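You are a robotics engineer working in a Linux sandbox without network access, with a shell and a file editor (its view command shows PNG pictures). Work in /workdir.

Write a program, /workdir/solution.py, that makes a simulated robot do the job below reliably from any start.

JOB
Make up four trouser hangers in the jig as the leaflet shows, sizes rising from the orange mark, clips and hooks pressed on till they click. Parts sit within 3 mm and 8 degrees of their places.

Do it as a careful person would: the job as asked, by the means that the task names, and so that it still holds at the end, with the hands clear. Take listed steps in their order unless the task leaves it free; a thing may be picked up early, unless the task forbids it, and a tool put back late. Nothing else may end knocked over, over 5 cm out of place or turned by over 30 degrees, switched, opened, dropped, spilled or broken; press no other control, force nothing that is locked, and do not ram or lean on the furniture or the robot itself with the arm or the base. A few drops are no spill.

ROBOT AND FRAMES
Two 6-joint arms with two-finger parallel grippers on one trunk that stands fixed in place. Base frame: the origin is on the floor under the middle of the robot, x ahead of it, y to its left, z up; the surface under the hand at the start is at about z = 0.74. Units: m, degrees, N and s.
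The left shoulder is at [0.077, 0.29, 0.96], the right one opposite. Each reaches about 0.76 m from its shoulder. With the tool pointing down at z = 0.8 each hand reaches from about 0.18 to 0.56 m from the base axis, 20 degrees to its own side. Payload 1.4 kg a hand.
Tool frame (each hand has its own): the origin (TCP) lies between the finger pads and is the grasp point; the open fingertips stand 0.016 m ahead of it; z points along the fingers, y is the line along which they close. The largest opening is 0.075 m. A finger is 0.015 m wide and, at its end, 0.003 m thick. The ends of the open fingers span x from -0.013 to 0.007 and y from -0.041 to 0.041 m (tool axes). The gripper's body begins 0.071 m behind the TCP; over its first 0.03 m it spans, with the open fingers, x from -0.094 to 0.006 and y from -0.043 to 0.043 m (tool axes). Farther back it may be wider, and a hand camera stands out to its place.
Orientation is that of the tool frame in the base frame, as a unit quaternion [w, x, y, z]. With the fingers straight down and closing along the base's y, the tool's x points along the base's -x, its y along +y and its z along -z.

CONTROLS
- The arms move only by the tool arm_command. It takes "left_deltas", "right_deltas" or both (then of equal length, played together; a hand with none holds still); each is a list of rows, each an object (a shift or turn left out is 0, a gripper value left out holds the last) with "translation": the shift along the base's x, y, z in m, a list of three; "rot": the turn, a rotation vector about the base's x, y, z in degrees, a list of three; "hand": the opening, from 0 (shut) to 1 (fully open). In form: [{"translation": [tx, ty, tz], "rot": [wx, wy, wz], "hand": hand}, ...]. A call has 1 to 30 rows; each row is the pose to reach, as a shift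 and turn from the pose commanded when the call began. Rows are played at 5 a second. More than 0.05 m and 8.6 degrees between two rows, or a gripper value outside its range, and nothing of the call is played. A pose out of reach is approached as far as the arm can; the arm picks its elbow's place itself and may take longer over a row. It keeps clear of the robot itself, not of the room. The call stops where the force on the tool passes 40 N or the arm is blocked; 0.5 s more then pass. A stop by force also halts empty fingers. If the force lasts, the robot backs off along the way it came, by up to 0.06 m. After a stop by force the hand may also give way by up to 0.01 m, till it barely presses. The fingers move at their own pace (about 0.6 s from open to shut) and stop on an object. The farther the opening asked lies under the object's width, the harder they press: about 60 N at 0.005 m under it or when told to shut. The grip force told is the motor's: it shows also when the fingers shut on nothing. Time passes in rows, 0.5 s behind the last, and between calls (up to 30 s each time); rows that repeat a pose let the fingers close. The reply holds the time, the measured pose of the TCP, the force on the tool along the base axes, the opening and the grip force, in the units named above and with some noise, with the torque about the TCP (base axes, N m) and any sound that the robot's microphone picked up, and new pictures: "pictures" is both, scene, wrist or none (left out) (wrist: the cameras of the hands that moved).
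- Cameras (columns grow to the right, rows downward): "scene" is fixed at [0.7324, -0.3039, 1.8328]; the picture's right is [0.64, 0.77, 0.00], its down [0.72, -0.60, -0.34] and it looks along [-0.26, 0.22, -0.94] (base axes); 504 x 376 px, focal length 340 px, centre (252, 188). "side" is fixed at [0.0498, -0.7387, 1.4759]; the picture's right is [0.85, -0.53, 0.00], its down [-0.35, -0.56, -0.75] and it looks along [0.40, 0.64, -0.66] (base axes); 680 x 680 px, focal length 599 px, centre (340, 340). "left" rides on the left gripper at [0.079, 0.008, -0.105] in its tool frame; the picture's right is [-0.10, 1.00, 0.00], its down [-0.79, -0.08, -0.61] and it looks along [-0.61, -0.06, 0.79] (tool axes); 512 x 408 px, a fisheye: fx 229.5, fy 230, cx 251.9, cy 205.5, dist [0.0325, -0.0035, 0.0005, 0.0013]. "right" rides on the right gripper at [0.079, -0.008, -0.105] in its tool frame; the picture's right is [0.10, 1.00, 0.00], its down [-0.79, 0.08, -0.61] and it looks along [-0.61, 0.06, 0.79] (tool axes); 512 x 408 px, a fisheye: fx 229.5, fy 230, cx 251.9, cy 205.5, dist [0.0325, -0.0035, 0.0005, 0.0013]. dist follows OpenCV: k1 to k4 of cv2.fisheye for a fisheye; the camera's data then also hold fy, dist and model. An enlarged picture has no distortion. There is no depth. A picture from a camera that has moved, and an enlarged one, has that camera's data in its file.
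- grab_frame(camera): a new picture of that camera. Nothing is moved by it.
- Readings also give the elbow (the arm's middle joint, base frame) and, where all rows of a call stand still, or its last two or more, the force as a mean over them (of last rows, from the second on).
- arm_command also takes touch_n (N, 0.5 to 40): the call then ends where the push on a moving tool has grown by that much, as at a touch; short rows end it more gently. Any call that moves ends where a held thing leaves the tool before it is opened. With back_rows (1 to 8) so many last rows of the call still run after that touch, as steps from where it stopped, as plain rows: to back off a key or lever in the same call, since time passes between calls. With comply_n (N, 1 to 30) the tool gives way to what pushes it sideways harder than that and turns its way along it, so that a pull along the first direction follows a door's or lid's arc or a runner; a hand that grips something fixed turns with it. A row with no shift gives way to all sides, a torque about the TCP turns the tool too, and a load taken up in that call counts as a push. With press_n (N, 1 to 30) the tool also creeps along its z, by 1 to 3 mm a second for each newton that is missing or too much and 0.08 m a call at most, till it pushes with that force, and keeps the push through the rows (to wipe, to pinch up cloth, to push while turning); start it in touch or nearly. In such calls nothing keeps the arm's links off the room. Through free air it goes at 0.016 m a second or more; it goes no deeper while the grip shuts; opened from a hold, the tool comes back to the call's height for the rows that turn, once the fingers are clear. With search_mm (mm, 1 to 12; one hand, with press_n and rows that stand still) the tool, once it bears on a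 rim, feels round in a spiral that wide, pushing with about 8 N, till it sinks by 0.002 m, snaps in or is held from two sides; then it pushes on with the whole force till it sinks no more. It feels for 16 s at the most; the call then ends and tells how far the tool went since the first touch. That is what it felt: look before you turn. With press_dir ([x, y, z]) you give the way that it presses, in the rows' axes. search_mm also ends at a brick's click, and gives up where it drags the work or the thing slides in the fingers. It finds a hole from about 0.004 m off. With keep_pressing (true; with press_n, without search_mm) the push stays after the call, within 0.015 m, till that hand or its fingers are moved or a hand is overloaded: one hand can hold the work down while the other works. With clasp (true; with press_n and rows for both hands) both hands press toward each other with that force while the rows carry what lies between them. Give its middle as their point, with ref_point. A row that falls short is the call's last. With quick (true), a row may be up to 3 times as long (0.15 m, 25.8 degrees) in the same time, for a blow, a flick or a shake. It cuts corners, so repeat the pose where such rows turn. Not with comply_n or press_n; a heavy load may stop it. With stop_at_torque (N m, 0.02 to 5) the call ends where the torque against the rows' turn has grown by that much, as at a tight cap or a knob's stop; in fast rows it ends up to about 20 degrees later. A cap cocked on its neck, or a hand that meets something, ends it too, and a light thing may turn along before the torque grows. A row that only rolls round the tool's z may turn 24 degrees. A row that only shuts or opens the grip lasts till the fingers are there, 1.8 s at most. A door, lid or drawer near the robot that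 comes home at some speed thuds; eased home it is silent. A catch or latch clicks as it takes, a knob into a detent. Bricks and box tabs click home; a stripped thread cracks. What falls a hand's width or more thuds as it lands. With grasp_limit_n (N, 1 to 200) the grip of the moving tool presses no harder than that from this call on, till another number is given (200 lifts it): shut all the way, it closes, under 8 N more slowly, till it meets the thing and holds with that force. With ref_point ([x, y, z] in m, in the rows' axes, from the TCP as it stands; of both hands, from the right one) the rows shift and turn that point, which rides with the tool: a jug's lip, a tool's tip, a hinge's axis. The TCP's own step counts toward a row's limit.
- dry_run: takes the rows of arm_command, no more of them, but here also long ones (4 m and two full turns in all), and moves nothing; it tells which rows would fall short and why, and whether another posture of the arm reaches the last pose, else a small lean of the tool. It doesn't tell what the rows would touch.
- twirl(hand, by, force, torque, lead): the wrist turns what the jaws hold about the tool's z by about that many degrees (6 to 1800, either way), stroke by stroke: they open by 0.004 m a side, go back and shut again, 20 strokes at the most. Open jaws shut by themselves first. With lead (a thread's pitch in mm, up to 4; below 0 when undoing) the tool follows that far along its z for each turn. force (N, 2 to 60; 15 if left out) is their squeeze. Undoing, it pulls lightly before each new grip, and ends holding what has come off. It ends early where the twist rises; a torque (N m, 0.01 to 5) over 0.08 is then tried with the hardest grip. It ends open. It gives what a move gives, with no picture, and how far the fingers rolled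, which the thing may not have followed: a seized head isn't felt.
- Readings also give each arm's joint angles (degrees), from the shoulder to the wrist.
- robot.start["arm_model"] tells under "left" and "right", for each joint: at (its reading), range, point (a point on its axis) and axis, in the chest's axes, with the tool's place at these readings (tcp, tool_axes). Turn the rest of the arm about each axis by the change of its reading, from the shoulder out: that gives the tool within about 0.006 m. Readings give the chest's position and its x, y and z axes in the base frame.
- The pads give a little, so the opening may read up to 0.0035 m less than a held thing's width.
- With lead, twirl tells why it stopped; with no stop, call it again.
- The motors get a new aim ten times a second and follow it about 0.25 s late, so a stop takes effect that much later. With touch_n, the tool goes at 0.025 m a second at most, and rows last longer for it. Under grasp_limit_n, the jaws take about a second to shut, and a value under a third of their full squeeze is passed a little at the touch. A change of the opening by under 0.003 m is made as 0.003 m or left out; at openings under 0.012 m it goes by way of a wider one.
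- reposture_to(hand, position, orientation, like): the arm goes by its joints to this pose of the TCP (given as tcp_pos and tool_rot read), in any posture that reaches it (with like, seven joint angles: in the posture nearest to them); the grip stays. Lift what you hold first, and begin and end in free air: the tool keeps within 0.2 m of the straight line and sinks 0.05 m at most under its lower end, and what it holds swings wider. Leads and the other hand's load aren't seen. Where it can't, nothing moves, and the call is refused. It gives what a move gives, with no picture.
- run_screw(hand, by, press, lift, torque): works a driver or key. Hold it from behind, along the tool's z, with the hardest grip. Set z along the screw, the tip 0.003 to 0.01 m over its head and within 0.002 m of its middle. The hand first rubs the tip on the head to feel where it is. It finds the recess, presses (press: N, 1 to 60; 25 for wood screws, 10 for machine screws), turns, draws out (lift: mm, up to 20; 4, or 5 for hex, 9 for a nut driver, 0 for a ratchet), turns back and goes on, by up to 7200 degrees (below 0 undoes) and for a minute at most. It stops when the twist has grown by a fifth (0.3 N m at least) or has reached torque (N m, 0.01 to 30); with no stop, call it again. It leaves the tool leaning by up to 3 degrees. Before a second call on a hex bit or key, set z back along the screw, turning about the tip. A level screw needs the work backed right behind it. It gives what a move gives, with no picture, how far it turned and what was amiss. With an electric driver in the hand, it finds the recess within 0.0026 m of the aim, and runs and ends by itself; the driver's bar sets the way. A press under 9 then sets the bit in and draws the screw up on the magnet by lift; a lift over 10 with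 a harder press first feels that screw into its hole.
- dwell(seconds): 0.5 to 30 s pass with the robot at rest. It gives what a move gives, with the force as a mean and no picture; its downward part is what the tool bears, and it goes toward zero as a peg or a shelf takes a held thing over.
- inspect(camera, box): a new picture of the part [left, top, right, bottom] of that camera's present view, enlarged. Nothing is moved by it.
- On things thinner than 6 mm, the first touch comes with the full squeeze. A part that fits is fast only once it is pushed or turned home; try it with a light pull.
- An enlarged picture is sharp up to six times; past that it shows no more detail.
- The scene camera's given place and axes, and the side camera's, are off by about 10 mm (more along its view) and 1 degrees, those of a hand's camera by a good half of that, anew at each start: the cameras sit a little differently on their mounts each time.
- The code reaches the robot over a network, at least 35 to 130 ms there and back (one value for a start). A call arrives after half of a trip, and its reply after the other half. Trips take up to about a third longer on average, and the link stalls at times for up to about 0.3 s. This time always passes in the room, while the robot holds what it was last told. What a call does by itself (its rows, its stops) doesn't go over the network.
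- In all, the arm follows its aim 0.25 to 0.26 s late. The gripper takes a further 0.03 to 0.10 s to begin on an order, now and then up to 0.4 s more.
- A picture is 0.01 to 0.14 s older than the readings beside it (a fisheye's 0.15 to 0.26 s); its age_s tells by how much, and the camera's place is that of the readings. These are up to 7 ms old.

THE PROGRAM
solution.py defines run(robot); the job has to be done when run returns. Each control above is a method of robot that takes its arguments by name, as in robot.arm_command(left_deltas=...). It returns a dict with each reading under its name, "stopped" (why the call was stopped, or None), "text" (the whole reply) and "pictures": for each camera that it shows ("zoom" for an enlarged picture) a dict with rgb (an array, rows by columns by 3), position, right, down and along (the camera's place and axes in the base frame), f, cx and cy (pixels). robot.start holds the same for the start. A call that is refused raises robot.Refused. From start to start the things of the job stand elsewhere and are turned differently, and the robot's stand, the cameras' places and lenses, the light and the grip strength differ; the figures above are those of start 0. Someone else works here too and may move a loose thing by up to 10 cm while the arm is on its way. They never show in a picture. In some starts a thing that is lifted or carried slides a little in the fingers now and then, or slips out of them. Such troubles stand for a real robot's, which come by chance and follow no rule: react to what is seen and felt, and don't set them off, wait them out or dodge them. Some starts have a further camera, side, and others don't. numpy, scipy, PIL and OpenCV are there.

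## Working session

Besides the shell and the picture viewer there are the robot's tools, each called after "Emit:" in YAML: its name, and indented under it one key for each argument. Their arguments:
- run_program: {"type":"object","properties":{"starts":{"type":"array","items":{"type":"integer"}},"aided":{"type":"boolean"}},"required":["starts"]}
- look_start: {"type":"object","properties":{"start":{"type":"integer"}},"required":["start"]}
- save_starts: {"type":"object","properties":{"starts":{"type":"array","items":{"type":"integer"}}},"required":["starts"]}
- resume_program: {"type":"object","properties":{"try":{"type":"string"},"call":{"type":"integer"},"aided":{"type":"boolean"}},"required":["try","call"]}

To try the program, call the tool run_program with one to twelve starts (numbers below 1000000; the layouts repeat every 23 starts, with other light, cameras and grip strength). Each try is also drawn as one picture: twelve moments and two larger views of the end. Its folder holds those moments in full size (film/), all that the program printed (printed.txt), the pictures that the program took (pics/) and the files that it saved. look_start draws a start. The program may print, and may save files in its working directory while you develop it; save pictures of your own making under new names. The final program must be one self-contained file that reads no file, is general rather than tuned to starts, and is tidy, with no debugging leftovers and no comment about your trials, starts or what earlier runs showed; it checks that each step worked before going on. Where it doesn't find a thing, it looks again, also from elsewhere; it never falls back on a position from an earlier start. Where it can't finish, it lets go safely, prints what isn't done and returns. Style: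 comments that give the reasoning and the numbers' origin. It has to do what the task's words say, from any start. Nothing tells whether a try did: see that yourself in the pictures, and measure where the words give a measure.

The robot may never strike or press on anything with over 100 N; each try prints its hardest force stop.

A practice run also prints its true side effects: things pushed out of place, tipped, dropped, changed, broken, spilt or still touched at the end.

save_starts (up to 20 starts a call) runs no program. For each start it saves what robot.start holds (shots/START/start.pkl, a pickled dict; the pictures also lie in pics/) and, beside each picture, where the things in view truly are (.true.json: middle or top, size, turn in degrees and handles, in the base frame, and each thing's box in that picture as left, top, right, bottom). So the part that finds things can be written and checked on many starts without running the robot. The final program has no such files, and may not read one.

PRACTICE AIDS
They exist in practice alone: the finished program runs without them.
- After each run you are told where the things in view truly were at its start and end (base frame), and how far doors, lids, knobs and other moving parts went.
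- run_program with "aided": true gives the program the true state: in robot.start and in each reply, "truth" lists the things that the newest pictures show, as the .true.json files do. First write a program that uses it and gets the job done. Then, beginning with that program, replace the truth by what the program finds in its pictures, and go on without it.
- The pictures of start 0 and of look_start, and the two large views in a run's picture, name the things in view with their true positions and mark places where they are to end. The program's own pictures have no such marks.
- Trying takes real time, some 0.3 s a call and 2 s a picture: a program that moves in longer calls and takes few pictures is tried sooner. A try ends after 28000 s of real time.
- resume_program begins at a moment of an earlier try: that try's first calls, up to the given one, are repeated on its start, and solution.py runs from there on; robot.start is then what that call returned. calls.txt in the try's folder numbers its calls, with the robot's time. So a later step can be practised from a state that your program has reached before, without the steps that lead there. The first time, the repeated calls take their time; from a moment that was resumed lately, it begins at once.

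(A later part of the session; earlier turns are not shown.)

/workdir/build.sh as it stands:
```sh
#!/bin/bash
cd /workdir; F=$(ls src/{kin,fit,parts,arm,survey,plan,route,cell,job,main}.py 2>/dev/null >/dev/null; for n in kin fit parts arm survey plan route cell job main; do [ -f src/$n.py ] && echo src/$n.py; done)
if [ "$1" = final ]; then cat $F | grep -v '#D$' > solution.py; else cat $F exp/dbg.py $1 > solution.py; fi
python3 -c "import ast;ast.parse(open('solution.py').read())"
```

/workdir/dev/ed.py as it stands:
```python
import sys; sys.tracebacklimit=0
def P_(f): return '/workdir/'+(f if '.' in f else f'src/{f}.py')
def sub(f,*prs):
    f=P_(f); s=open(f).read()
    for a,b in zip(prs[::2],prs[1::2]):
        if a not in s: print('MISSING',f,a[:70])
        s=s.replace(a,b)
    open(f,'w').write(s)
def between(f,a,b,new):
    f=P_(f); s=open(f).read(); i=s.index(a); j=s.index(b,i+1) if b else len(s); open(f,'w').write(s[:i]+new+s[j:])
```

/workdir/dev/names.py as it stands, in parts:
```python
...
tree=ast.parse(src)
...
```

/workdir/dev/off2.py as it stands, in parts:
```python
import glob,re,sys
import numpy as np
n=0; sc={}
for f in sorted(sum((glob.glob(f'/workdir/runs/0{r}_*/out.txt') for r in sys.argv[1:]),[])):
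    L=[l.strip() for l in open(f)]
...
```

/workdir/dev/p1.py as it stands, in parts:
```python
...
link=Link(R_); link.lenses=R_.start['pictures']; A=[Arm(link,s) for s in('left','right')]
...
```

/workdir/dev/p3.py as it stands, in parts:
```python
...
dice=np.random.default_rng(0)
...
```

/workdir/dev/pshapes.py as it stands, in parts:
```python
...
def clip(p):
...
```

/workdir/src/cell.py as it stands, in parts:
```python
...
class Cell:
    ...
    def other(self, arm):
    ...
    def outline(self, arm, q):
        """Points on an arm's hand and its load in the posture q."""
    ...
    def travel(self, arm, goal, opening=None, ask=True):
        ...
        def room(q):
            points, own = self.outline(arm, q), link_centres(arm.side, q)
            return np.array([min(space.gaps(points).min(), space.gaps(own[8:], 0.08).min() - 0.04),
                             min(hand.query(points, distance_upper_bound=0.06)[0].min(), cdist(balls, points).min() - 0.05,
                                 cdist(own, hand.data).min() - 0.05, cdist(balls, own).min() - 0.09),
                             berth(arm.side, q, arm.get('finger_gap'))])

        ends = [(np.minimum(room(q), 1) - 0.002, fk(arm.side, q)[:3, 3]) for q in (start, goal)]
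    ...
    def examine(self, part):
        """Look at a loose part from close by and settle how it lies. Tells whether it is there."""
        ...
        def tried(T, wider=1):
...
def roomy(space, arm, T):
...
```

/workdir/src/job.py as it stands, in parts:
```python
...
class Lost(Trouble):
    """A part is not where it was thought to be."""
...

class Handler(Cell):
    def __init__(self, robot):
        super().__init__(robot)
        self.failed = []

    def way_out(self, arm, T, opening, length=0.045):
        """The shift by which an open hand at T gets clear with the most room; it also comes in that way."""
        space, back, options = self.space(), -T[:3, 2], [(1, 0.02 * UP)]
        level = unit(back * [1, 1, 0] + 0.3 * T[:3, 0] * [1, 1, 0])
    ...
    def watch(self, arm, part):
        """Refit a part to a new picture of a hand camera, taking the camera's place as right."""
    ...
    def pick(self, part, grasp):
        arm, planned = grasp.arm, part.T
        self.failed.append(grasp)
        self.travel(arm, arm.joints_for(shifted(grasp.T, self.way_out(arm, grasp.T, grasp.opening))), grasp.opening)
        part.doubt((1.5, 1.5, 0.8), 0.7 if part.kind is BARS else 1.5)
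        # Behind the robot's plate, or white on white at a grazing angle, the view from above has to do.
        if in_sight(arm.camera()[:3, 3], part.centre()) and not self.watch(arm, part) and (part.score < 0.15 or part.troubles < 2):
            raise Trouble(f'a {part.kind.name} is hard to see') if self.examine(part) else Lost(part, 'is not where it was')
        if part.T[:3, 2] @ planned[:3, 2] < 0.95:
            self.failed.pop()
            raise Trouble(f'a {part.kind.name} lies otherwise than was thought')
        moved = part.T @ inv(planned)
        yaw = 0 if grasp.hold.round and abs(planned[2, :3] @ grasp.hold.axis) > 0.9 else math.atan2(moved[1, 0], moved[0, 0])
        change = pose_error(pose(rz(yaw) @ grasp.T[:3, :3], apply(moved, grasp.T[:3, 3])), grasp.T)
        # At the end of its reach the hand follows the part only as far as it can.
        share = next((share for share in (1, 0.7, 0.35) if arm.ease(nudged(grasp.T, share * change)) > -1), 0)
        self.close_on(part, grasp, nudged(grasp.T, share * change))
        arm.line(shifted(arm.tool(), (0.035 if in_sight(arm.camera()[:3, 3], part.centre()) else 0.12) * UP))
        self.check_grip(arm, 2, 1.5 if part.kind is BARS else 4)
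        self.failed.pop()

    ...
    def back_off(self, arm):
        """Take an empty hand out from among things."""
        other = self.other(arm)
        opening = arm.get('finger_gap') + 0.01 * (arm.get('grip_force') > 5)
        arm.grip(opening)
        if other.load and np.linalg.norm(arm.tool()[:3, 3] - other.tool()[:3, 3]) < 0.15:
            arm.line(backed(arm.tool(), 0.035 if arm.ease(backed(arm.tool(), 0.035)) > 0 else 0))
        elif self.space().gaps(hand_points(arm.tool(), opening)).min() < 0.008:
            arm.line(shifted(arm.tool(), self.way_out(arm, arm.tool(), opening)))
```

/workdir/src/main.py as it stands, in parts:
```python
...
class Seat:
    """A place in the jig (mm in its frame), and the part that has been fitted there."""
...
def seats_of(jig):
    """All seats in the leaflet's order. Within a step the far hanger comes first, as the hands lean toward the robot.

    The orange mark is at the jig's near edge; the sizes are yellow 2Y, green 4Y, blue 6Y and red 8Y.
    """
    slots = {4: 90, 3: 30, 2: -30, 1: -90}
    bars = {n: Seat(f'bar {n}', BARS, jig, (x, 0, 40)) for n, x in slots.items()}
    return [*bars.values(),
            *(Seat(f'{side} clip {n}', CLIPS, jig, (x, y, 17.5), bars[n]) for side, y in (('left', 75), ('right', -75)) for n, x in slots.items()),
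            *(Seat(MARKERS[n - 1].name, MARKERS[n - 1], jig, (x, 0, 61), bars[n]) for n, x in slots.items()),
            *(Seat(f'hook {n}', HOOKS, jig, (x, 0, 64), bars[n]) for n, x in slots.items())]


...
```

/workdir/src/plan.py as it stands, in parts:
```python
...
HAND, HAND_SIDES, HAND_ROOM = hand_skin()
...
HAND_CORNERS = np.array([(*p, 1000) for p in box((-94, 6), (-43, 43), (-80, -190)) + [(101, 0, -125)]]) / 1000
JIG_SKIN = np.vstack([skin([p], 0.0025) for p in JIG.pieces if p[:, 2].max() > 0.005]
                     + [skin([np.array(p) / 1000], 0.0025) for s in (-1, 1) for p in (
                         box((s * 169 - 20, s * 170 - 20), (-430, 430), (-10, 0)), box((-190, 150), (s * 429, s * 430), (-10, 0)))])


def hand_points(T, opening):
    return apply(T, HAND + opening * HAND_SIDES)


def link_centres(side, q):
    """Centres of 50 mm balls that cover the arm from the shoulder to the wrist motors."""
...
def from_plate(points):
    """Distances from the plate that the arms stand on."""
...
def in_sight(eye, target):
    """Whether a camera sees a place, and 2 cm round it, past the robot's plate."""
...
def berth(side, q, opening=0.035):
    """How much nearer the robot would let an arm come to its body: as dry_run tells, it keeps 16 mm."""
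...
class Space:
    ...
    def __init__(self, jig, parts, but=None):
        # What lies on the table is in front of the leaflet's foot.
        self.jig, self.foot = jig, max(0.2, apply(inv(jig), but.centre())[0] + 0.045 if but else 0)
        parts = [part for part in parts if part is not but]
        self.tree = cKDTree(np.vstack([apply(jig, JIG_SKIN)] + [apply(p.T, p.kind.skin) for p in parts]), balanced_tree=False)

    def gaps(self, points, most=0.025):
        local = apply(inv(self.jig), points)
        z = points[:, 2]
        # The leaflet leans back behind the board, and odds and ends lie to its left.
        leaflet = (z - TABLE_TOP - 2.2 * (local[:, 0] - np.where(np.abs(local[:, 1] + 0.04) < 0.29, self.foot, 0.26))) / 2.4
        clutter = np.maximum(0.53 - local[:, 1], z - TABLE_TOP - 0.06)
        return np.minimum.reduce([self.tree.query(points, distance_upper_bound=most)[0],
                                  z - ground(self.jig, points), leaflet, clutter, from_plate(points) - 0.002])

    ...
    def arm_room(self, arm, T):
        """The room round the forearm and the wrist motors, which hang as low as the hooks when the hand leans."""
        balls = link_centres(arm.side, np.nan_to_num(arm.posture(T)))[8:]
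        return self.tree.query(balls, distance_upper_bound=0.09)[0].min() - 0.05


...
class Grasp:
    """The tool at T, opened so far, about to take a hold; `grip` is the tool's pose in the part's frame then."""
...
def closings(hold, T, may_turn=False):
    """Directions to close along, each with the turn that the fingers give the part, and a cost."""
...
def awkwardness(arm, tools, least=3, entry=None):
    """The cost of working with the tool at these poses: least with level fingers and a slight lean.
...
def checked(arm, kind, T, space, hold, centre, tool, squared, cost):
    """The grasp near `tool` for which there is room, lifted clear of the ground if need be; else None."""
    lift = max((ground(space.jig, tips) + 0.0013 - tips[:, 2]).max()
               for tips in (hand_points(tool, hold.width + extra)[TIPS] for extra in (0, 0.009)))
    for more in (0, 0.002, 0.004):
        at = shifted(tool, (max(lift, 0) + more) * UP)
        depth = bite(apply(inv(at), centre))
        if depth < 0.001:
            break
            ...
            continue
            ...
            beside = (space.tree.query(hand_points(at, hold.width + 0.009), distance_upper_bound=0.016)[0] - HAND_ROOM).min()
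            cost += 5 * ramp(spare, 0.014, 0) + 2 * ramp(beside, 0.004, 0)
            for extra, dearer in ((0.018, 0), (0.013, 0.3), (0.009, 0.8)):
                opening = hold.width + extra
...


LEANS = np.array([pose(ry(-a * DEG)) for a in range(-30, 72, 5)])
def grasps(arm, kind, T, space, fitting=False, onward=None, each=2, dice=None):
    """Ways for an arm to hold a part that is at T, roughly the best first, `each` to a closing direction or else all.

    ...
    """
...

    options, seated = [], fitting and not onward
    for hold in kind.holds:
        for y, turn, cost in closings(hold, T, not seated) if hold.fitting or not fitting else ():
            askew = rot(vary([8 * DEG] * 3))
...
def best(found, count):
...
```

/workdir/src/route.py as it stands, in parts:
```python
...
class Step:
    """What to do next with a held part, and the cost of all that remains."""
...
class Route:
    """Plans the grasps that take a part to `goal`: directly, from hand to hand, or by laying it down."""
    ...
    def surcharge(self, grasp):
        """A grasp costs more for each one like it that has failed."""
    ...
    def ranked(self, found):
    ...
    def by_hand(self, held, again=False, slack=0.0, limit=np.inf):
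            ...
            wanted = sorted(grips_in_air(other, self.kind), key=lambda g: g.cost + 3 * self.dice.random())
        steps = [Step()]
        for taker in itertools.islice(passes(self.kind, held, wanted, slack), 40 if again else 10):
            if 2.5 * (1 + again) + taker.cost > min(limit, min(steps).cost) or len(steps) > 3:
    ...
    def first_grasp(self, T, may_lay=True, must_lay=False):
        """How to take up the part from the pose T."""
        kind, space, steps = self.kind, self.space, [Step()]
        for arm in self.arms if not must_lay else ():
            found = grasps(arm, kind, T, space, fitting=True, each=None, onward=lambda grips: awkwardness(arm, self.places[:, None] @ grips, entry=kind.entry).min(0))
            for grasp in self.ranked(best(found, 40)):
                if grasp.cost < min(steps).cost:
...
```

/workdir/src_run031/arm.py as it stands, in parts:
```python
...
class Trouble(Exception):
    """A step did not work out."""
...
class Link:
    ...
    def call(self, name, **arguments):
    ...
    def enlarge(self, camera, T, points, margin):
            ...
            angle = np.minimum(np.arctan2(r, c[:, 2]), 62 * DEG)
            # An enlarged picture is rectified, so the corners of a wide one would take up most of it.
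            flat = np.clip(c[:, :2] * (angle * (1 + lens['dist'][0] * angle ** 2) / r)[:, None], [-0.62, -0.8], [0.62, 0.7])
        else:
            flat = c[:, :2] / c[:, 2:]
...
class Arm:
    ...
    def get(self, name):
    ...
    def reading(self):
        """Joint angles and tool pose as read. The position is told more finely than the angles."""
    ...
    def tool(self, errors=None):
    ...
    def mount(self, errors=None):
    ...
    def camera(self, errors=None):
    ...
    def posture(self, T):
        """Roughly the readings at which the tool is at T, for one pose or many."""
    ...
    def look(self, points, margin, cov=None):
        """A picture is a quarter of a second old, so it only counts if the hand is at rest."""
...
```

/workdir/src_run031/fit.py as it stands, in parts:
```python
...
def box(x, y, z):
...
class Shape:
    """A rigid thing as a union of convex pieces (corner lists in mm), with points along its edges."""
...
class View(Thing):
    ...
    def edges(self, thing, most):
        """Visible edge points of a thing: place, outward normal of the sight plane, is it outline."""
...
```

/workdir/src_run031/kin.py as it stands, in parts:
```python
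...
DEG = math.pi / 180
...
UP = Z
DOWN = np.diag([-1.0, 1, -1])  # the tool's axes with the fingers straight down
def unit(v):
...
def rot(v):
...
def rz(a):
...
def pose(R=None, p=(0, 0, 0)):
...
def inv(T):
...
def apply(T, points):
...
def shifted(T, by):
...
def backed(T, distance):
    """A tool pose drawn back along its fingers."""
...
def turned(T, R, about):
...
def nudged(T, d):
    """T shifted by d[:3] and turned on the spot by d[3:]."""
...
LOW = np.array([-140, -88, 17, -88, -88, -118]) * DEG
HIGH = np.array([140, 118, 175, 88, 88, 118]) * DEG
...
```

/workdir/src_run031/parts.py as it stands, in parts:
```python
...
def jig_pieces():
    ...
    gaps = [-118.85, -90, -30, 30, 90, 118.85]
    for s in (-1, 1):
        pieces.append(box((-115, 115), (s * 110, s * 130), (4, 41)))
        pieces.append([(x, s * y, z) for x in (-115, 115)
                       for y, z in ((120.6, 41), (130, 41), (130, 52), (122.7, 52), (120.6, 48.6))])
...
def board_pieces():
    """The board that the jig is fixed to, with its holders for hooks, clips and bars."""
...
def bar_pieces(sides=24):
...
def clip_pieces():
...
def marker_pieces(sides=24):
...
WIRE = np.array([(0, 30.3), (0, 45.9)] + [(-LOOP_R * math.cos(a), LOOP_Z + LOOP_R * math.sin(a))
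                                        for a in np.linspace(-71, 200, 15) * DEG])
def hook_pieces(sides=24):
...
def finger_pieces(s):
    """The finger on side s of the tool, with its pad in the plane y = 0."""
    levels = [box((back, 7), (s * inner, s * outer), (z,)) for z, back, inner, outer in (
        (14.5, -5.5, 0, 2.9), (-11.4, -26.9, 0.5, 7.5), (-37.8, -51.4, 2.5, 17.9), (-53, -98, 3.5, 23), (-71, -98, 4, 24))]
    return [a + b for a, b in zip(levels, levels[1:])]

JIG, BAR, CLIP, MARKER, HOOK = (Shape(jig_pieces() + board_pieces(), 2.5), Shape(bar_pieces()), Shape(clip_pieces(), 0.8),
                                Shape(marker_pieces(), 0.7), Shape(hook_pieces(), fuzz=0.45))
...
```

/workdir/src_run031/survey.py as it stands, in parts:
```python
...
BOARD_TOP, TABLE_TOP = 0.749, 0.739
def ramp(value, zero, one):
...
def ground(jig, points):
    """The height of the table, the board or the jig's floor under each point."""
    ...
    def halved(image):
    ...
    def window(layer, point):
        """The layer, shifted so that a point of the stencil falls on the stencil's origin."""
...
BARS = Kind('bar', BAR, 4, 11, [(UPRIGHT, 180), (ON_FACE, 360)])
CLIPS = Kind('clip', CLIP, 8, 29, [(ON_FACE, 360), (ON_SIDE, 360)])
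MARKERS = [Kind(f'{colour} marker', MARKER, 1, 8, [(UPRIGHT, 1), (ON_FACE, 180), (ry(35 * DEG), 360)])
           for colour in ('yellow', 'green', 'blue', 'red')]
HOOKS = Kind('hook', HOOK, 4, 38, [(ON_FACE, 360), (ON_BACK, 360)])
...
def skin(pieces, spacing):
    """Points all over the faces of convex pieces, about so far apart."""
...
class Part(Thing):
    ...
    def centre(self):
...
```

```bash
cd /workdir; grep -h -A4 "bring out" runs/031_start116/out.txt | cut -c1-150 | head -20; for f in kin fit parts arm survey plan route cell job main; do awk -v f=$f '!/#D$/ && length>120{print f":"NR":"$0}' src/$f.py; done
```

```text
fit:190:                    J[:, 6 * slot:6 * slot + 6] = sign * scale[:, None] * np.hstack([out, np.cross(points - t.T[:3, 3], out)])
fit:212:            state, quality = basis @ z, float(found[outline].mean() if likeness and outline.sum() > 11 else found.mean())
parts:38:        for profile in (((6, 0), (8.1, 0), (8.1, 41), (4, 41), (4, 4.4)), ((4.6, 45), (8.1, 45), (9.5, 55.7), (6.9, 56))):
parts:67:        (14.5, -5.5, 0, 2.9), (-11.4, -26.9, 0.5, 7.5), (-37.8, -51.4, 2.5, 17.9), (-53, -98, 3.5, 23), (-71, -98, 4, 24))]
parts:71:JIG, BAR, CLIP, MARKER, HOOK = (Shape(jig_pieces() + board_pieces(), 2.5), Shape(bar_pieces()), Shape(clip_pieces(), 0.8),
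arm:45:            flat = np.clip(c[:, :2] * (angle * (1 + lens['dist'][0] * angle ** 2) / r)[:, None], [-0.62, -0.8], [0.62, 0.7])
arm:148:        """Play poses (as read) as rows, which count from the pose `origin`. Tells what kept the arm back, if anything."""
arm:164:        cost = np.maximum(np.linalg.norm(moves[:, :3], axis=1) / 0.036, np.linalg.norm(moves[:, 3:], axis=1) / (7 * DEG))
arm:202:            if np.linalg.norm(d[:3]) < within and np.linalg.norm(d[3:]) < DEG or np.linalg.norm(self.get('wrist_force')) > 12:
survey:34:    picture = {'rgb': image, 'f': eye[2] / pixel, 'cx': (eye[1] + half[1]) / pixel + 0.5, 'cy': (eye[0] + half[0]) / pixel + 0.5}
survey:132:    layers = [gate * ((xx - yy) * math.cos(a) + 2 * xy * math.sin(a)) for a in np.arange(12) * math.pi / 6] + [halved(colour)]
survey:142:            lifted[key] = cv2.warpAffine((layers[layer] * 100).astype(np.int16), warp, (columns + 2 * pad, rows + 2 * pad))
survey:152:            score = edges.astype(np.float32) * sum(window(12, p) for p in inner @ turn.T) / (1e4 * len(points) * len(inner))
survey:256:        return turned(self.T, rot(math.pi * self.T[:3, 0]), apply(self.T, (0, 0, 0.028 if self.shape is CLIP else 0.008)))
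survey:287:    up, down = (cv2.matchTemplate(marker.kind.label, a.copy(), cv2.TM_CCOEFF_NORMED).max() for a in (ink, ink[::-1, ::-1]))
plan:24:                         box((s * 169 - 20, s * 170 - 20), (-430, 430), (-10, 0)), box((-190, 150), (s * 429, s * 430), (-10, 0)))])
plan:79:        self.tree = cKDTree(np.vstack([apply(jig, JIG_SKIN)] + [apply(p.T, p.kind.skin) for p in parts]), balanced_tree=False)
plan:85:        leaflet = (z - TABLE_TOP - 2.2 * (local[:, 0] - np.where(np.abs(local[:, 1] + 0.04) < 0.29, self.foot, 0.26))) / 2.4
plan:103:    return min(cdist(*balls).min() - 0.1, cdist(balls[0], hands[1]).min() - 0.055, cdist(balls[1], hands[0]).min() - 0.055)
plan:134:HOOKS.holds += [Hold((0, *(a + b) / 2), (0, 0, 0), (0, *(b - a)), 4, 2.5, round_=True) for a, b in zip(WIRE[::2], WIRE[1::2])]
plan:186:    return np.where((ease > least) & (np.abs(tools[..., 2, 1]) < 0.55) & (np.abs(lean - 20) < 65 - 3 * least), cost, np.inf)
plan:191:    return (kind.tree.query(hand_points(grip, opening), distance_upper_bound=0.012)[0] - np.minimum(HAND_ROOM, 0.003)).min()
plan:213:            beside = (space.tree.query(hand_points(at, hold.width + 0.009), distance_upper_bound=0.016)[0] - HAND_ROOM).min()
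plan:218:                    return Grasp(arm, hold, at, inv(squared) @ at, opening, cost + dearer + 0.5 * max(0, 4.5 - depth * 1000))
plan:244:                costs = hold.cost + cost + awkwardness(arm, tools, 1 if dice else 3, seated and kind.entry) + (3 if dice else 0)
plan:247:                options += [(costs[k], k, taken, (hold, centre, tools[k], squared)) for k in np.nonzero(np.isfinite(costs))[0]]
plan:269:    each.twins = np.array([pose(rz(a * DEG)) for a in range(0, 360, 360 if each is HOOKS else 10 if each in MARKERS else 180)])
plan:281:        tries.append((np.array([nudged(T, np.r_[0, 0, 0, share * kind.entry.askew]) for share in shares for T in places]),
plan:303:            if all((tree.query(hand_points(backed(grip, back), gap)[::step], distance_upper_bound=0.03)[0] > need[::step]).all()
plan:329:    risks = 10 * (z - 0.07) + 9 * np.maximum(-0.04 - x, 0) + 1.2 * (y * apply(inv(space.jig), start)[1] < 0) + 2 * (y == 0)
route:25:    """The 40 spots beside the jig that come nearest to having so much room, within these arms' reach, and their costs."""
route:55:        return 2 * sum(f.arm is grasp.arm and f.hold is grasp.hold and np.linalg.norm(f.grip - grasp.grip) < 0.6 for f in self.failed)
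route:58:        return sorted((Grasp(g.arm, g.hold, g.T, g.grip, g.opening, g.cost + self.surcharge(g)) for g in found), key=lambda g: g.cost)
route:77:                place, cost = station(self.kind, held, taker, self.space, self.start, self.dice if len(self.failed) > 1 else None)
route:102:            if (hand_points(tool, opening)[:, 2] - HAND_ROOM > BOARD_TOP).all() and space.tree.query(points)[0].min() > 0.007 \
route:105:                yield Step(8 + costs[k] + 200 * fall, 'lay', Grasp(arm, held.hold, tool, held.grip, opening, 0), places[k])
route:130:            found = grasps(arm, kind, T, space, fitting=True, each=None, onward=lambda grips: awkwardness(arm, self.places[:, None] @ grips, entry=kind.entry).min(0))
route:136:        picks = self.ranked(g for arm in self.arms for g in best(grasps(arm, kind, T, space, each=4 if kind in MARKERS else 2), 25))
cell:39:                    q[:3] = np.clip(q[:3] + np.linalg.solve(J.T @ J + 0.004 * np.eye(3), J.T @ (aim - at)), LOW[:3], HIGH[:3])
cell:42:            yield np.clip(plain + np.sin(share * math.pi * [1, 2]) @ (self.dice.normal(size=(2, 6)) * [[size], [size / 3]]), LOW, HIGH)
cell:52:                             min(hand.query(points, distance_upper_bound=0.06)[0].min(), cdist(balls, points).min() - 0.05,
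cell:61:            return (room(q) > np.min([[0.018, 0.04, 0.015]] + [gap + 0.15 * np.linalg.norm(at - end) for gap, end in ends], 0)).all()
cell:88:        tools[:, :3, 3] = target - tools[:, :3, :3] @ arm.mount()[:3, 3] - rays * self.dice.uniform(near, far, (len(rays), 1))
cell:97:            view = arm.look(apply(arm.tool(), [(0, s * (opening / 2 + 0.008), 0.016) for s in (-1, 1)] + [(0, 0, -0.03)]), 0.012)
cell:106:        """Learn the arm's errors from the jig as its camera sees it now, unless that is too great a surprise (chi squared)."""
cell:136:            tools = list(itertools.islice((T for T in tools if T[2, 3] > BOARD_TOP + 0.11 and roomy(space, arm, T)), 15))
cell:178:        return [whole] + [self.link.call('inspect', camera='scene', box=[*c.tolist(), *(c + size).tolist()])['pictures']['zoom']
cell:217:            options += [(costs[k], arm, tools[k]) for k in itertools.islice((k for k in np.argsort(costs) if roomy(space, arm, tools[k]) and in_sight((tools[k] @ arm.mount())[:3, 3], target)), 1)]
cell:223:        if cdist(sight, np.vstack([self.outline(other, other.reading()[0]), link_centres(other.side, other.reading()[0])])).min() < radius + 0.03:
cell:272:            leaning = [tried(tried(shifted(turned(T, rot(tilt), apply(T, kind.centre)), 0.005 * UP), 2).T) for T in poses for tilt in tilts]
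job:12:    """Fit a part within its doubt or, if that is clearly better, within three times as much. Tells whether it is seen."""
job:31:        for cost, way in enumerate((unit(UP + back), UP, back, unit(back - T[:3, 0]), unit(level + 0.2 * UP), unit(0.2 * UP - level))):
job:90:            tools = np.concatenate([pose(rz(yaw * DEG) @ DOWN, spot + 0.03 * UP) @ LEANS[6:14] for yaw in range(-90, 91, 30)])
job:123:        if in_sight(arm.camera()[:3, 3], part.centre()) and not self.watch(arm, part) and (part.score < 0.15 or part.troubles < 2):
job:124:            raise Trouble(f'a {part.kind.name} is hard to see') if self.examine(part) else Lost(part, 'is not where it was')
job:129:        yaw = 0 if grasp.hold.round and abs(planned[2, :3] @ grasp.hold.axis) > 0.9 else math.atan2(moved[1, 0], moved[0, 0])
main:40:        """The job allows 3 mm and 8 degrees; the pictures add up to 2 mm, and a clip yet to be pressed stands 1 mm high."""
main:56:            *(Seat(f'{side} clip {n}', CLIPS, jig, (x, y, 17.5), bars[n]) for side, y in (('left', 75), ('right', -75)) for n, x in slots.items()),
main:73:        return Route(self.arms, part, shifted(seat.T, part.kind.entry.drop * UP), self.space(part), self.failed, self.dice)
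main:216:            under = next(s for s in self.seats if s.bar is seat.bar and s.kind in MARKERS) if part.kind is HOOKS else seat.bar
main:232:        """Lower the held part toward the tool pose T. Where it stands on a rim, lift it and try the likeliest spot left."""
main:302:        tools = np.concatenate([pose(rz(yaw * DEG) @ DOWN, apply(seat.T, (0, 0, 0.053))) @ LEANS for yaw in range(-60, 61, 15)])
main:305:            costs = (awkwardness(arm, tools, 0) + 0.5 * np.abs(tools[:, 0, 1]) + 0.3 * np.linalg.norm(tools - arm.tool(), axis=(1, 2))
```

```bash
cd /workdir; cp -r src src_ctx8a; grep -n '[^.a-z_]norm[^a-z]' src/*.py | head -3; sed -i 's/np\.linalg\.norm/norm/g' src/*.py; python3 - <<'E'
exec(open('/workdir/dev/ed.py').read())
sub('kin',"import numpy as np\n","import numpy as np\nfrom numpy.linalg import norm\n")
sub('fit',
"                    J[:, 6 * slot:6 * slot + 6] = sign * scale[:, None] * np.hstack([out, np.cross(points - t.T[:3, 3], out)])\n",
"                    rates = np.hstack([out, np.cross(points - t.T[:3, 3], out)])\n                    J[:, 6 * slot:6 * slot + 6] = sign * scale[:, None] * rates\n",
"            state, quality = basis @ z, float(found","            state = basis @ z\n            quality = float(found")
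sub('parts',
"""    for s in (-1, 1):
        for profile in (((6, 0), (8.1, 0), (8.1, 41), (4, 41), (4, 4.4)), ((4.6, 45), (8.1, 45), (9.5, 55.7), (6.9, 56))):
""","""    jaw, tab = ((6, 0), (8.1, 0), (8.1, 41), (4, 41), (4, 4.4)), ((4.6, 45), (8.1, 45), (9.5, 55.7), (6.9, 56))
    for s in (-1, 1):
        for profile in jaw, tab:
""",
"""    levels = [box((back, 7), (s * inner, s * outer), (z,)) for z, back, inner, outer in (
        (14.5, -5.5, 0, 2.9), (-11.4, -26.9, 0.5, 7.5), (-37.8, -51.4, 2.5, 17.9), (-53, -98, 3.5, 23), (-71, -98, 4, 24))]
""","""    sections = ((14.5, -5.5, 0, 2.9), (-11.4, -26.9, 0.5, 7.5), (-37.8, -51.4, 2.5, 17.9), (-53, -98, 3.5, 23),
                (-71, -98, 4, 24))
    levels = [box((back, 7), (s * inner, s * outer), (z,)) for z, back, inner, outer in sections]
""",
"""JIG, BAR, CLIP, MARKER, HOOK = (Shape(jig_pieces() + board_pieces(), 2.5), Shape(bar_pieces()), Shape(clip_pieces(), 0.8),
                                Shape(marker_pieces(), 0.7), Shape(hook_pieces(), fuzz=0.45))
""","""JIG, BAR, CLIP = Shape(jig_pieces() + board_pieces(), 2.5), Shape(bar_pieces()), Shape(clip_pieces(), 0.8)
MARKER, HOOK = Shape(marker_pieces(), 0.7), Shape(hook_pieces(), fuzz=0.45)
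""")
sub('arm',
"""            # An enlarged picture is rectified, so the corners of a wide one would take up most of it.
            flat = np.clip(c[:, :2] * (angle * (1 + lens['dist'][0] * angle ** 2) / r)[:, None], [-0.62, -0.8], [0.62, 0.7])
""","""            flat = c[:, :2] * (angle * (1 + lens['dist'][0] * angle ** 2) / r)[:, None]
            # An enlarged picture is rectified, so the corners of a wide one would take up most of it.
            flat = np.clip(flat, [-0.62, -0.8], [0.62, 0.7])
""",
"Play poses (as read) as rows, which count from the pose `origin`. Tells what kept the arm back, if anything.","Play poses (as read) as rows, which count from `origin`. Tells what kept the arm back, if anything.")
sub('survey',
"""    picture = {'rgb': image, 'f': eye[2] / pixel, 'cx': (eye[1] + half[1]) / pixel + 0.5, 'cy': (eye[0] + half[0]) / pixel + 0.5}
""","""    cy, cx = (eye[:2] + half) / pixel + 0.5
    picture = {'rgb': image, 'f': eye[2] / pixel, 'cx': cx, 'cy': cy}
""",
"for a in np.arange(12) * math.pi / 6] + [halved(colour)]\n","for a in np.arange(12) * math.pi / 6]\n    layers.append(halved(colour))\n",
"""            lifted[key] = cv2.warpAffine((layers[layer] * 100).astype(np.int16), warp, (columns + 2 * pad, rows + 2 * pad))
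""","""            size = columns + 2 * pad, rows + 2 * pad
            lifted[key] = cv2.warpAffine((layers[layer] * 100).astype(np.int16), warp, size)
""",
"""            score = edges.astype(np.float32) * sum(window(12, p) for p in inner @ turn.T) / (1e4 * len(points) * len(inner))
""","""            colours = sum(window(12, p) for p in inner @ turn.T)
            score = edges.astype(np.float32) * colours / (1e4 * len(points) * len(inner))
""",
"""        return turned(self.T, rot(math.pi * self.T[:3, 0]), apply(self.T, (0, 0, 0.028 if self.shape is CLIP else 0.008)))
""","""        middle = apply(self.T, (0, 0, 0.028 if self.shape is CLIP else 0.008))
        return turned(self.T, rot(math.pi * self.T[:3, 0]), middle)
""")
sub('plan',
"""JIG_SKIN = np.vstack([skin([p], 0.0025) for p in JIG.pieces if p[:, 2].max() > 0.005]
                     + [skin([np.array(p) / 1000], 0.0025) for s in (-1, 1) for p in (
                         box((s * 169 - 20, s * 170 - 20), (-430, 430), (-10, 0)), box((-190, 150), (s * 429, s * 430), (-10, 0)))])
""","""BOARD_RIM = [np.array(box(x, y, (-10, 0))) / 1000 for s in (-1, 1)
             for x, y in (((s * 169 - 20, s * 170 - 20), (-430, 430)), ((-190, 150), (s * 429, s * 430)))]
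JIG_SKIN = np.vstack([skin([p], 0.0025) for p in [p for p in JIG.pieces if p[:, 2].max() > 0.005] + BOARD_RIM])
""",
"""        parts = [part for part in parts if part is not but]
        self.tree = cKDTree(np.vstack([apply(jig, JIG_SKIN)] + [apply(p.T, p.kind.skin) for p in parts]), balanced_tree=False)
""","""        skins = [apply(part.T, part.kind.skin) for part in parts if part is not but]
        self.tree = cKDTree(np.vstack([apply(jig, JIG_SKIN), *skins]), balanced_tree=False)
""",
"""        leaflet = (z - TABLE_TOP - 2.2 * (local[:, 0] - np.where(np.abs(local[:, 1] + 0.04) < 0.29, self.foot, 0.26))) / 2.4
""","""        foot = np.where(np.abs(local[:, 1] + 0.04) < 0.29, self.foot, 0.26)
        leaflet = (z - TABLE_TOP - 2.2 * (local[:, 0] - foot)) / 2.4
""",
"self.tree.query(points, distance_upper_bound=most)[0],\n                                  z - ground(self.jig, points), leaflet, clutter, from_plate(points) - 0.002])",
"distances(self.tree, points, most), z - ground(self.jig, points),\n                                  leaflet, clutter, from_plate(points) - 0.002])",
"self.tree.query(balls, distance_upper_bound=0.09)[0].min()","distances(self.tree, balls, 0.09).min()",
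"def hand_points(T, opening):","""def distances(tree, points, most):
    \"\"\"How far each point is from the tree's points; infinite beyond `most`, which saves time.\"\"\"
    return tree.query(points, distance_upper_bound=most)[0]


def hand_points(T, opening):""",
"    return min(cdist(*balls).min() - 0.1, cdist(balls[0], hands[1]).min() - 0.055, cdist(balls[1], hands[0]).min() - 0.055)\n",
"    return min(cdist(*balls).min() - 0.1, *(cdist(balls[k], hands[1 - k]).min() - 0.055 for k in (0, 1)))\n",
"4, 2.5, round_=True) for a, b in zip(WIRE[::2], WIRE[1::2])]","4, 2.5, round_=True)\n                for a, b in zip(WIRE[::2], WIRE[1::2])]",
"    return np.where((ease > least) & (np.abs(tools[..., 2, 1]) < 0.55) & (np.abs(lean - 20) < 65 - 3 * least), cost, np.inf)\n",
"    possible = (ease > least) & (np.abs(tools[..., 2, 1]) < 0.55) & (np.abs(lean - 20) < 65 - 3 * least)\n    return np.where(possible, cost, np.inf)\n",
"(kind.tree.query(hand_points(grip, opening), distance_upper_bound=0.012)[0] -","(distances(kind.tree, hand_points(grip, opening), 0.012) -",
"(space.tree.query(hand_points(at, hold.width + 0.009), distance_upper_bound=0.016)[0] -","(distances(space.tree, hand_points(at, hold.width + 0.009), 0.016) -",
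"            cost += 5 * ramp(spare, 0.014, 0) + 2 * ramp(beside, 0.004, 0)\n","            cost += 5 * ramp(spare, 0.014, 0) + 2 * ramp(beside, 0.004, 0) + 0.5 * max(0, 4.5 - depth * 1000)\n",
"cost + dearer + 0.5 * max(0, 4.5 - depth * 1000))","cost + dearer)",
"    options, seated = [], fitting and not onward\n","    options, entry = [], kind.entry if fitting and not onward else None\n",
"closings(hold, T, not seated)","closings(hold, T, not entry)",
"1 if dice else 3, seated and kind.entry)","1 if dice else 3, entry)",
"(hold, centre, tools[k], squared)) for k in np.nonzero","(hold, centre, tools[k], squared))\n                            for k in np.nonzero",
"""    each.twins = np.array([pose(rz(a * DEG)) for a in range(0, 360, 360 if each is HOOKS else 10 if each in MARKERS else 180)])
""","""    # Turned by any of its twins, a part looks and fits the same.
    each.twins = np.array([pose(rz(a * DEG)) for a in range(0, 360, {HOOKS: 360, BARS: 180, CLIPS: 180}.get(each, 10))])
""",
"""        tries.append((np.array([nudged(T, np.r_[0, 0, 0, share * kind.entry.askew]) for share in shares for T in places]),
                      np.repeat((shares ** 2).sum(1), len(places)), 200))
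""","""        askew = np.array([nudged(T, np.r_[0, 0, 0, share * kind.entry.askew]) for share in shares for T in places])
        tries.append((askew, np.repeat((shares ** 2).sum(1), len(places)), 200))
""",
"(tree.query(hand_points(backed(grip, back), gap)[::step], distance_upper_bound=0.03)[0] >","(distances(tree, hand_points(backed(grip, back), gap)[::step], 0.03) >",
"""    risks = 10 * (z - 0.07) + 9 * np.maximum(-0.04 - x, 0) + 1.2 * (y * apply(inv(space.jig), start)[1] < 0) + 2 * (y == 0)
""","""    crossing = y * apply(inv(space.jig), start)[1] < 0
    risks = 10 * (z - 0.07) + 9 * np.maximum(-0.04 - x, 0) + 1.2 * crossing + 2 * (y == 0)
""")
sub('route',
"The 40 spots beside the jig that come nearest to having so much room, within these arms' reach, and their costs.","The 40 spots beside the jig that best offer so much room within these arms' reach, and their costs.",
"norm(f.grip - grasp.grip) < 0.6 for f in self.failed)","norm(f.grip - grasp.grip) < 0.6\n                       for f in self.failed)",
"        return sorted((Grasp(g.arm, g.hold, g.T, g.grip, g.opening, g.cost + self.surcharge(g)) for g in found), key=lambda g: g.cost)\n",
"        found = [Grasp(g.arm, g.hold, g.T, g.grip, g.opening, g.cost + self.surcharge(g)) for g in found]\n        return sorted(found, key=lambda g: g.cost)\n",
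"        steps = [Step()]\n        for taker in","        steps, dice = [Step()], self.dice if len(self.failed) > 1 else None\n        for taker in",
"self.start, self.dice if len(self.failed) > 1 else None)","self.start, dice)",
"""            if (hand_points(tool, opening)[:, 2] - HAND_ROOM > BOARD_TOP).all() and space.tree.query(points)[0].min() > 0.007 \\
                    and np.allclose(ground(space.jig, points), BOARD_TOP) and space.room(tool, opening) > 0 \\
                    and berth(arm.side, arm.posture(tool), opening) > 0.012 and space.arm_room(arm, tool) > 0.005:
                yield Step(8 + costs[k] + 200 * fall, 'lay', Grasp(arm, held.hold, tool, held.grip, opening, 0), places[k])
""","""            if ((hand_points(tool, opening)[:, 2] - HAND_ROOM > BOARD_TOP).all()
                    and distances(space.tree, points, 0.01).min() > 0.007
                    and np.allclose(ground(space.jig, points), BOARD_TOP) and space.room(tool, opening) > 0
                    and berth(arm.side, arm.posture(tool), opening) > 0.012 and space.arm_room(arm, tool) > 0.005):
                grasp = Grasp(arm, held.hold, tool, held.grip, opening, 0)
                yield Step(8 + costs[k] + 200 * fall, 'lay', grasp, places[k])
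""",
"""        kind, space, steps = self.kind, self.space, [Step()]
        for arm in self.arms if not must_lay else ():
            found = grasps(arm, kind, T, space, fitting=True, each=None, onward=lambda grips: awkwardness(arm, self.places[:, None] @ grips, entry=kind.entry).min(0))
""","""        def at_goal(grips):
            return awkwardness(arm, self.places[:, None] @ grips, entry=kind.entry).min(0)

        kind, space, steps = self.kind, self.space, [Step()]
        for arm in self.arms if not must_lay else ():
            found = grasps(arm, kind, T, space, fitting=True, each=None, onward=at_goal)
""",
"        picks = self.ranked(g for arm in self.arms for g in best(grasps(arm, kind, T, space, each=4 if kind in MARKERS else 2), 25))\n",
"        each = 4 if kind in MARKERS else 2\n        picks = self.ranked(g for arm in self.arms for g in best(grasps(arm, kind, T, space, each=each), 25))\n")
sub('cell',
"                    q[:3] = np.clip(q[:3] + np.linalg.solve(J.T @ J + 0.004 * np.eye(3), J.T @ (aim - at)), LOW[:3], HIGH[:3])\n",
"                    change = np.linalg.solve(J.T @ J + 0.004 * np.eye(3), J.T @ (aim - at))\n                    q[:3] = np.clip(q[:3] + change, LOW[:3], HIGH[:3])\n",
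"            yield np.clip(plain + np.sin(share * math.pi * [1, 2]) @ (self.dice.normal(size=(2, 6)) * [[size], [size / 3]]), LOW, HIGH)\n",
"            detour = np.sin(share * math.pi * [1, 2]) @ (self.dice.normal(size=(2, 6)) * [[size], [size / 3]])\n            yield np.clip(plain + detour, LOW, HIGH)\n",
"""            return np.array([min(space.gaps(points).min(), space.gaps(own[8:], 0.08).min() - 0.04),
                             min(hand.query(points, distance_upper_bound=0.06)[0].min(), cdist(balls, points).min() - 0.05,
                                 cdist(own, hand.data).min() - 0.05, cdist(balls, own).min() - 0.09),
                             berth(arm.side, q, arm.get('finger_gap'))])
""","""            from_things = min(space.gaps(points).min(), space.gaps(own[8:], 0.08).min() - 0.04)
            from_other = min(distances(hand, points, 0.06).min(), cdist(balls, points).min() - 0.05,
                             cdist(own, hand.data).min() - 0.05, cdist(balls, own).min() - 0.09)
            return np.array([from_things, from_other, berth(arm.side, q, arm.get('finger_gap'))])
""",
"""            return (room(q) > np.min([[0.018, 0.04, 0.015]] + [gap + 0.15 * norm(at - end) for gap, end in ends], 0)).all()
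""","""            needs = [[0.018, 0.04, 0.015]] + [gap + 0.15 * norm(at - end) for gap, end in ends]
            return (room(q) > np.min(needs, 0)).all()
""",
"""            view = arm.look(apply(arm.tool(), [(0, s * (opening / 2 + 0.008), 0.016) for s in (-1, 1)] + [(0, 0, -0.03)]), 0.012)
""","""            tips = [(0, s * (opening / 2 + 0.008), 0.016) for s in (-1, 1)]
            view = arm.look(apply(arm.tool(), [*tips, (0, 0, -0.03)]), 0.012)
""",
"Learn the arm's errors from the jig as its camera sees it now, unless that is too great a surprise (chi squared).","Learn the arm's errors from its present view of the jig, unless it is too great a surprise (chi squared).",
"""            tools = list(itertools.islice((T for T in tools if T[2, 3] > BOARD_TOP + 0.11 and roomy(space, arm, T)), 15))
""","""            tools = (T for T in tools if T[2, 3] > BOARD_TOP + 0.11 and roomy(space, arm, T))
            tools = list(itertools.islice(tools, 15))
""",
"""        return [whole] + [self.link.call('inspect', camera='scene', box=[*c.tolist(), *(c + size).tolist()])['pictures']['zoom']
                          for c in corners]
""","""        tiles = np.c_[corners, corners + size].tolist()
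        return [whole] + [self.link.call('inspect', camera='scene', box=tile)['pictures']['zoom'] for tile in tiles]
""",
"""            options += [(costs[k], arm, tools[k]) for k in itertools.islice((k for k in np.argsort(costs) if roomy(space, arm, tools[k]) and in_sight((tools[k] @ arm.mount())[:3, 3], target)), 1)]
""","""            for k in np.argsort(costs):
                if roomy(space, arm, tools[k]) and in_sight((tools[k] @ arm.mount())[:3, 3], target):
                    options.append((costs[k], arm, tools[k]))
                    break
""",
"""        other = self.other(arm)
        sight = np.linspace(target, apply(T, arm.mount()[:3, 3]), 8)
        if cdist(sight, np.vstack([self.outline(other, other.reading()[0]), link_centres(other.side, other.reading()[0])])).min() < radius + 0.03:
""","""        other = self.other(arm)
        sight, q = np.linspace(target, apply(T, arm.mount()[:3, 3]), 8), other.reading()[0]
        if cdist(sight, np.vstack([self.outline(other, q), link_centres(other.side, q)])).min() < radius + 0.03:
""",
"""            leaning = [tried(tried(shifted(turned(T, rot(tilt), apply(T, kind.centre)), 0.005 * UP), 2).T) for T in poses for tilt in tilts]
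""","""            poses = [shifted(turned(T, rot(tilt), apply(T, kind.centre)), 0.005 * UP) for T in poses for tilt in tilts]
            leaning = [tried(tried(T, 2).T) for T in poses]
""")
sub('job',
"Fit a part within its doubt or, if that is clearly better, within three times as much. Tells whether it is seen.","Fit a part within its doubt or, if clearly better, within three times as much. Tells whether it is seen.",
"        for cost, way in enumerate((unit(UP + back), UP, back, unit(back - T[:3, 0]), unit(level + 0.2 * UP), unit(0.2 * UP - level))):\n",
"        ways = UP + back, UP, back, back - T[:3, 0], 0.2 * UP + level, 0.2 * UP - level\n        for cost, way in enumerate(map(unit, ways)):\n",
"            tools = np.concatenate([pose(rz(yaw * DEG) @ DOWN, spot + 0.03 * UP) @ LEANS[6:14] for yaw in range(-90, 91, 30)])\n",
"            tools = pointing_at(spot + 0.03 * UP, range(-90, 91, 30), LEANS[6:14])\n",
"class Handler(Cell):","""def pointing_at(point, yaws, leans):
    return np.concatenate([pose(rz(yaw * DEG) @ DOWN, point) @ leans for yaw in yaws])


class Handler(Cell):""",
"""        if in_sight(arm.camera()[:3, 3], part.centre()) and not self.watch(arm, part) and (part.score < 0.15 or part.troubles < 2):
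            raise Trouble(f'a {part.kind.name} is hard to see') if self.examine(part) else Lost(part, 'is not where it was')
""","""        unseen = in_sight(arm.camera()[:3, 3], part.centre()) and not self.watch(arm, part)
        if unseen and (part.score < 0.15 or part.troubles < 2):
            if self.examine(part):
                raise Trouble(f'a {part.kind.name} is hard to see')
            raise Lost(part, 'is not where it was')
""",
"""        moved = part.T @ inv(planned)
        yaw = 0 if grasp.hold.round and abs(planned[2, :3] @ grasp.hold.axis) > 0.9 else math.atan2(moved[1, 0], moved[0, 0])
""","""        moved, stands = part.T @ inv(planned), abs(planned[2, :3] @ grasp.hold.axis) > 0.9
        yaw = 0 if grasp.hold.round and stands else math.atan2(moved[1, 0], moved[0, 0])
""")
sub('main',
"The job allows 3 mm and 8 degrees; the pictures add up to 2 mm, and a clip yet to be pressed stands 1 mm high.","The job allows 3 mm and 8 degrees; the pictures add up to 2 mm, and an unpressed clip stands 1 mm high.",
"""    return [*bars.values(),
            *(Seat(f'{side} clip {n}', CLIPS, jig, (x, y, 17.5), bars[n]) for side, y in (('left', 75), ('right', -75)) for n, x in slots.items()),
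            *(Seat(MARKERS[n - 1].name, MARKERS[n - 1], jig, (x, 0, 61), bars[n]) for n, x in slots.items()),
            *(Seat(f'hook {n}', HOOKS, jig, (x, 0, 64), bars[n]) for n, x in slots.items())]
""","""    clips = [Seat(f'{side} clip {n}', CLIPS, jig, (x, y, 17.5), bars[n])
             for side, y in (('left', 75), ('right', -75)) for n, x in slots.items()]
    markers = [Seat(MARKERS[n - 1].name, MARKERS[n - 1], jig, (x, 0, 61), bars[n]) for n, x in slots.items()]
    hooks = [Seat(f'hook {n}', HOOKS, jig, (x, 0, 64), bars[n]) for n, x in slots.items()]
    return [*bars.values(), *clips, *markers, *hooks]
""",
"        return Route(self.arms, part, shifted(seat.T, part.kind.entry.drop * UP), self.space(part), self.failed, self.dice)\n",
"        goal = shifted(seat.T, part.kind.entry.drop * UP)\n        return Route(self.arms, part, goal, self.space(part), self.failed, self.dice)\n",
"            under = next(s for s in self.seats if s.bar is seat.bar and s.kind in MARKERS) if part.kind is HOOKS else seat.bar\n",
"            marker = next(s for s in self.seats if s.bar is seat.bar and s.kind in MARKERS)\n            under = marker if part.kind is HOOKS else seat.bar\n",
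"Lower the held part toward the tool pose T. Where it stands on a rim, lift it and try the likeliest spot left.","Lower the held part toward the tool pose T. If it meets a rim, lift it and try the likeliest spot left.",
"""        tools = np.concatenate([pose(rz(yaw * DEG) @ DOWN, apply(seat.T, (0, 0, 0.053))) @ LEANS for yaw in range(-60, 61, 15)])
""","""        tools = pointing_at(apply(seat.T, (0, 0, 0.053)), range(-60, 61, 15), LEANS)
""",
"""            costs = (awkwardness(arm, tools, 0) + 0.5 * np.abs(tools[:, 0, 1]) + 0.3 * norm(tools - arm.tool(), axis=(1, 2))
                     + 1.5 * (arm is not last) + attempt * self.dice.random(len(tools)))
""","""            costs = (awkwardness(arm, tools, 0) + 0.5 * np.abs(tools[:, 0, 1]) + 1.5 * (arm is not last)
                     + 0.3 * norm(tools - arm.tool(), axis=(1, 2)) + attempt * self.dice.random(len(tools)))
""")
E
for f in kin fit parts arm survey plan route cell job main; do awk -v f=$f '!/#D$/ && length>120{print f":"NR":"$0}' src/$f.py; done; ./build.sh final; python3 dev/names.py; ./build.sh; cd dev; python3 p3.py "[0,12]"
```

```text
survey:292:    up, down = (cv2.matchTemplate(marker.kind.label, a.copy(), cv2.TM_CCOEFF_NORMED).max() for a in (ink, ink[::-1, ::-1]))
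cell:91:        tools[:, :3, 3] = target - tools[:, :3, :3] @ arm.mount()[:3, 3] - rays * self.dice.uniform(near, far, (len(rays), 1))
unused: ['LOOP_R']
unused attrs: [] []
twice: set()
0  | L5 L1 L0 L0 | Rp6 Rp5 Rp4 Rp4 | Lp5 Lp4 Rp6 Rp11 | R4 R1 R0 R1 | L12 Lp8 Lp6 Rp18 t 31
12  | L0 L0 L0 L5 | Rp4 Rp6 Rp3 Rp4 | Rp5 Rp5 Rp4 Rp5 | R3 R1 L0 R0 | Lp8 Lp7 Lp7 Lp7 t 32
```

```bash
cd /workdir; python3 - <<'E'
exec(open('/workdir/dev/ed.py').read())
sub('survey',"cv2.TM_CCOEFF_NORMED).max() for a in (ink, ink[::-1, ::-1]))","cv2.TM_CCOEFF_NORMED).max()\n                for a in (ink, ink[::-1, ::-1]))")
sub('cell',"        tools[:, :3, 3] = target - tools[:, :3, :3] @ arm.mount()[:3, 3] - rays * self.dice.uniform(near, far, (len(rays), 1))\n",
"        eyes = target - rays * self.dice.uniform(near, far, (len(rays), 1))\n        tools[:, :3, 3] = eyes - tools[:, :3, :3] @ arm.mount()[:3, 3]\n")
E
cat dev/res.sh; dev/res.sh runs/031_start116/d0785.pkl 20; tail -c 300 solution.py
```

```text
#!/bin/bash
# usage: res.sh dumpfile [exp/x.py | upto]  -> solution.py that goes on from that state
cd /workdir; if [[ "$2" == *.py ]]; then ./build.sh $2; else ./build.sh; echo "main=lambda r:resumed(r,${2:-20})" >> solution.py; fi
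echo "import base64; STATE=pickle.loads(base64.b64decode('$(base64 -w0 $1)'))" >> solution.py
YmqIAgAAaARoB0sAhZRoCYeUUpQoSwFLBEsEhpRoEYlDgBfMFWNn3rk/SZCuX08m6b9Fg+81LYXjvxQ6/+GMY7Q/jSG4LgrW7z+3sXnQddm0P9YF6Uvip64/4PLBtC91gr/RNAwqpH5lP6GvxxElneO/AXBUSMBI6T9o4TgGv+O6vwAAAAAAAAAAAAAAAAAAAAAAAAAAAAAAAAAAAAAAAPA/lHSUYmqPAgAAaARoB0sAhZRoCYeUUpQoSwFLA4WUaCSJQwz8HHE/AACAP88Nkj+UdJRidU6GlGV1Lg=='))
```

Emit:
resume_program:
  try: "031_start116"
  call: 785

```text
start 116: the program ran to its end; ended at 2682 s after 1031 calls; force stops 0; side effects: none; picture: runs/033_start116/film.png
truly, at the start (base frame, m): hanger bar middle [0.404, 0.458, 0.768], turned -91.0 degrees; yellow size marker middle [0.564, -0.175, 0.757], turned -172.0 degrees; hanger bar middle [0.72, 0.341, 0.75], turned -91.0 degrees; green size marker middle [0.37, 0.017, 0.757], turned 178.0 degrees; hanger bar middle [0.489, 0.405, 0.768], turned -90.0 degrees; blue size marker middle [0.531, -0.113, 0.757], turned -173.0 degrees; hanger bar middle [0.541, 0.405, 0.768], turned -90.0 degrees; red size marker middle [0.644, -0.201, 0.757], turned 48.0 degrees; trouser clip middle [0.461, -0.239, 0.758], turned -59.0 degrees; trouser clip middle [0.664, -0.131, 0.757], turned 70.0 degrees; swivel hook middle [0.339, 0.488, 0.752], turned -95.0 degrees; trouser clip middle [0.354, -0.126, 0.758], turned 33.0 degrees; trouser clip middle [0.664, -0.304, 0.757], turned -39.0 degrees; swivel hook middle [0.671, 0.501, 0.751], turned -46.0 degrees; trouser clip middle [0.324, -0.061, 0.749], turned -175.0 degrees; trouser clip middle [0.348, -0.23, 0.757], turned -131.0 degrees
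truly, at the end (base frame, m): hanger bar middle [0.559, 0.114, 0.808], turned -90.0 degrees; yellow size marker middle [0.44, 0.114, 0.818], turned -144.0 degrees; hanger bar middle [0.44, 0.115, 0.808], turned -90.0 degrees; green size marker middle [0.5, 0.116, 0.818], turned -113.0 degrees; hanger bar middle [0.619, 0.115, 0.808], turned -90.0 degrees; blue size marker middle [0.559, 0.115, 0.818], turned -180.0 degrees; hanger bar middle [0.5, 0.115, 0.808], turned -90.0 degrees; red size marker middle [0.62, 0.115, 0.818], turned 3.0 degrees; trouser clip middle [0.5, 0.04, 0.795], turned -90.0 degrees; trouser clip middle [0.559, 0.039, 0.795], turned 90.0 degrees; swivel hook middle [0.619, 0.114, 0.86], turned -89.0 degrees; trouser clip middle [0.619, 0.19, 0.795], turned -90.0 degrees; trouser clip middle [0.619, 0.04, 0.795], turned -90.0 degrees; swivel hook middle [0.44, 0.115, 0.86], turned -90.0 degrees; trouser clip middle [0.44, 0.04, 0.795], turned -90.0 degrees; trouser clip middle [0.44, 0.19, 0.795], turned -90.0 degrees
```

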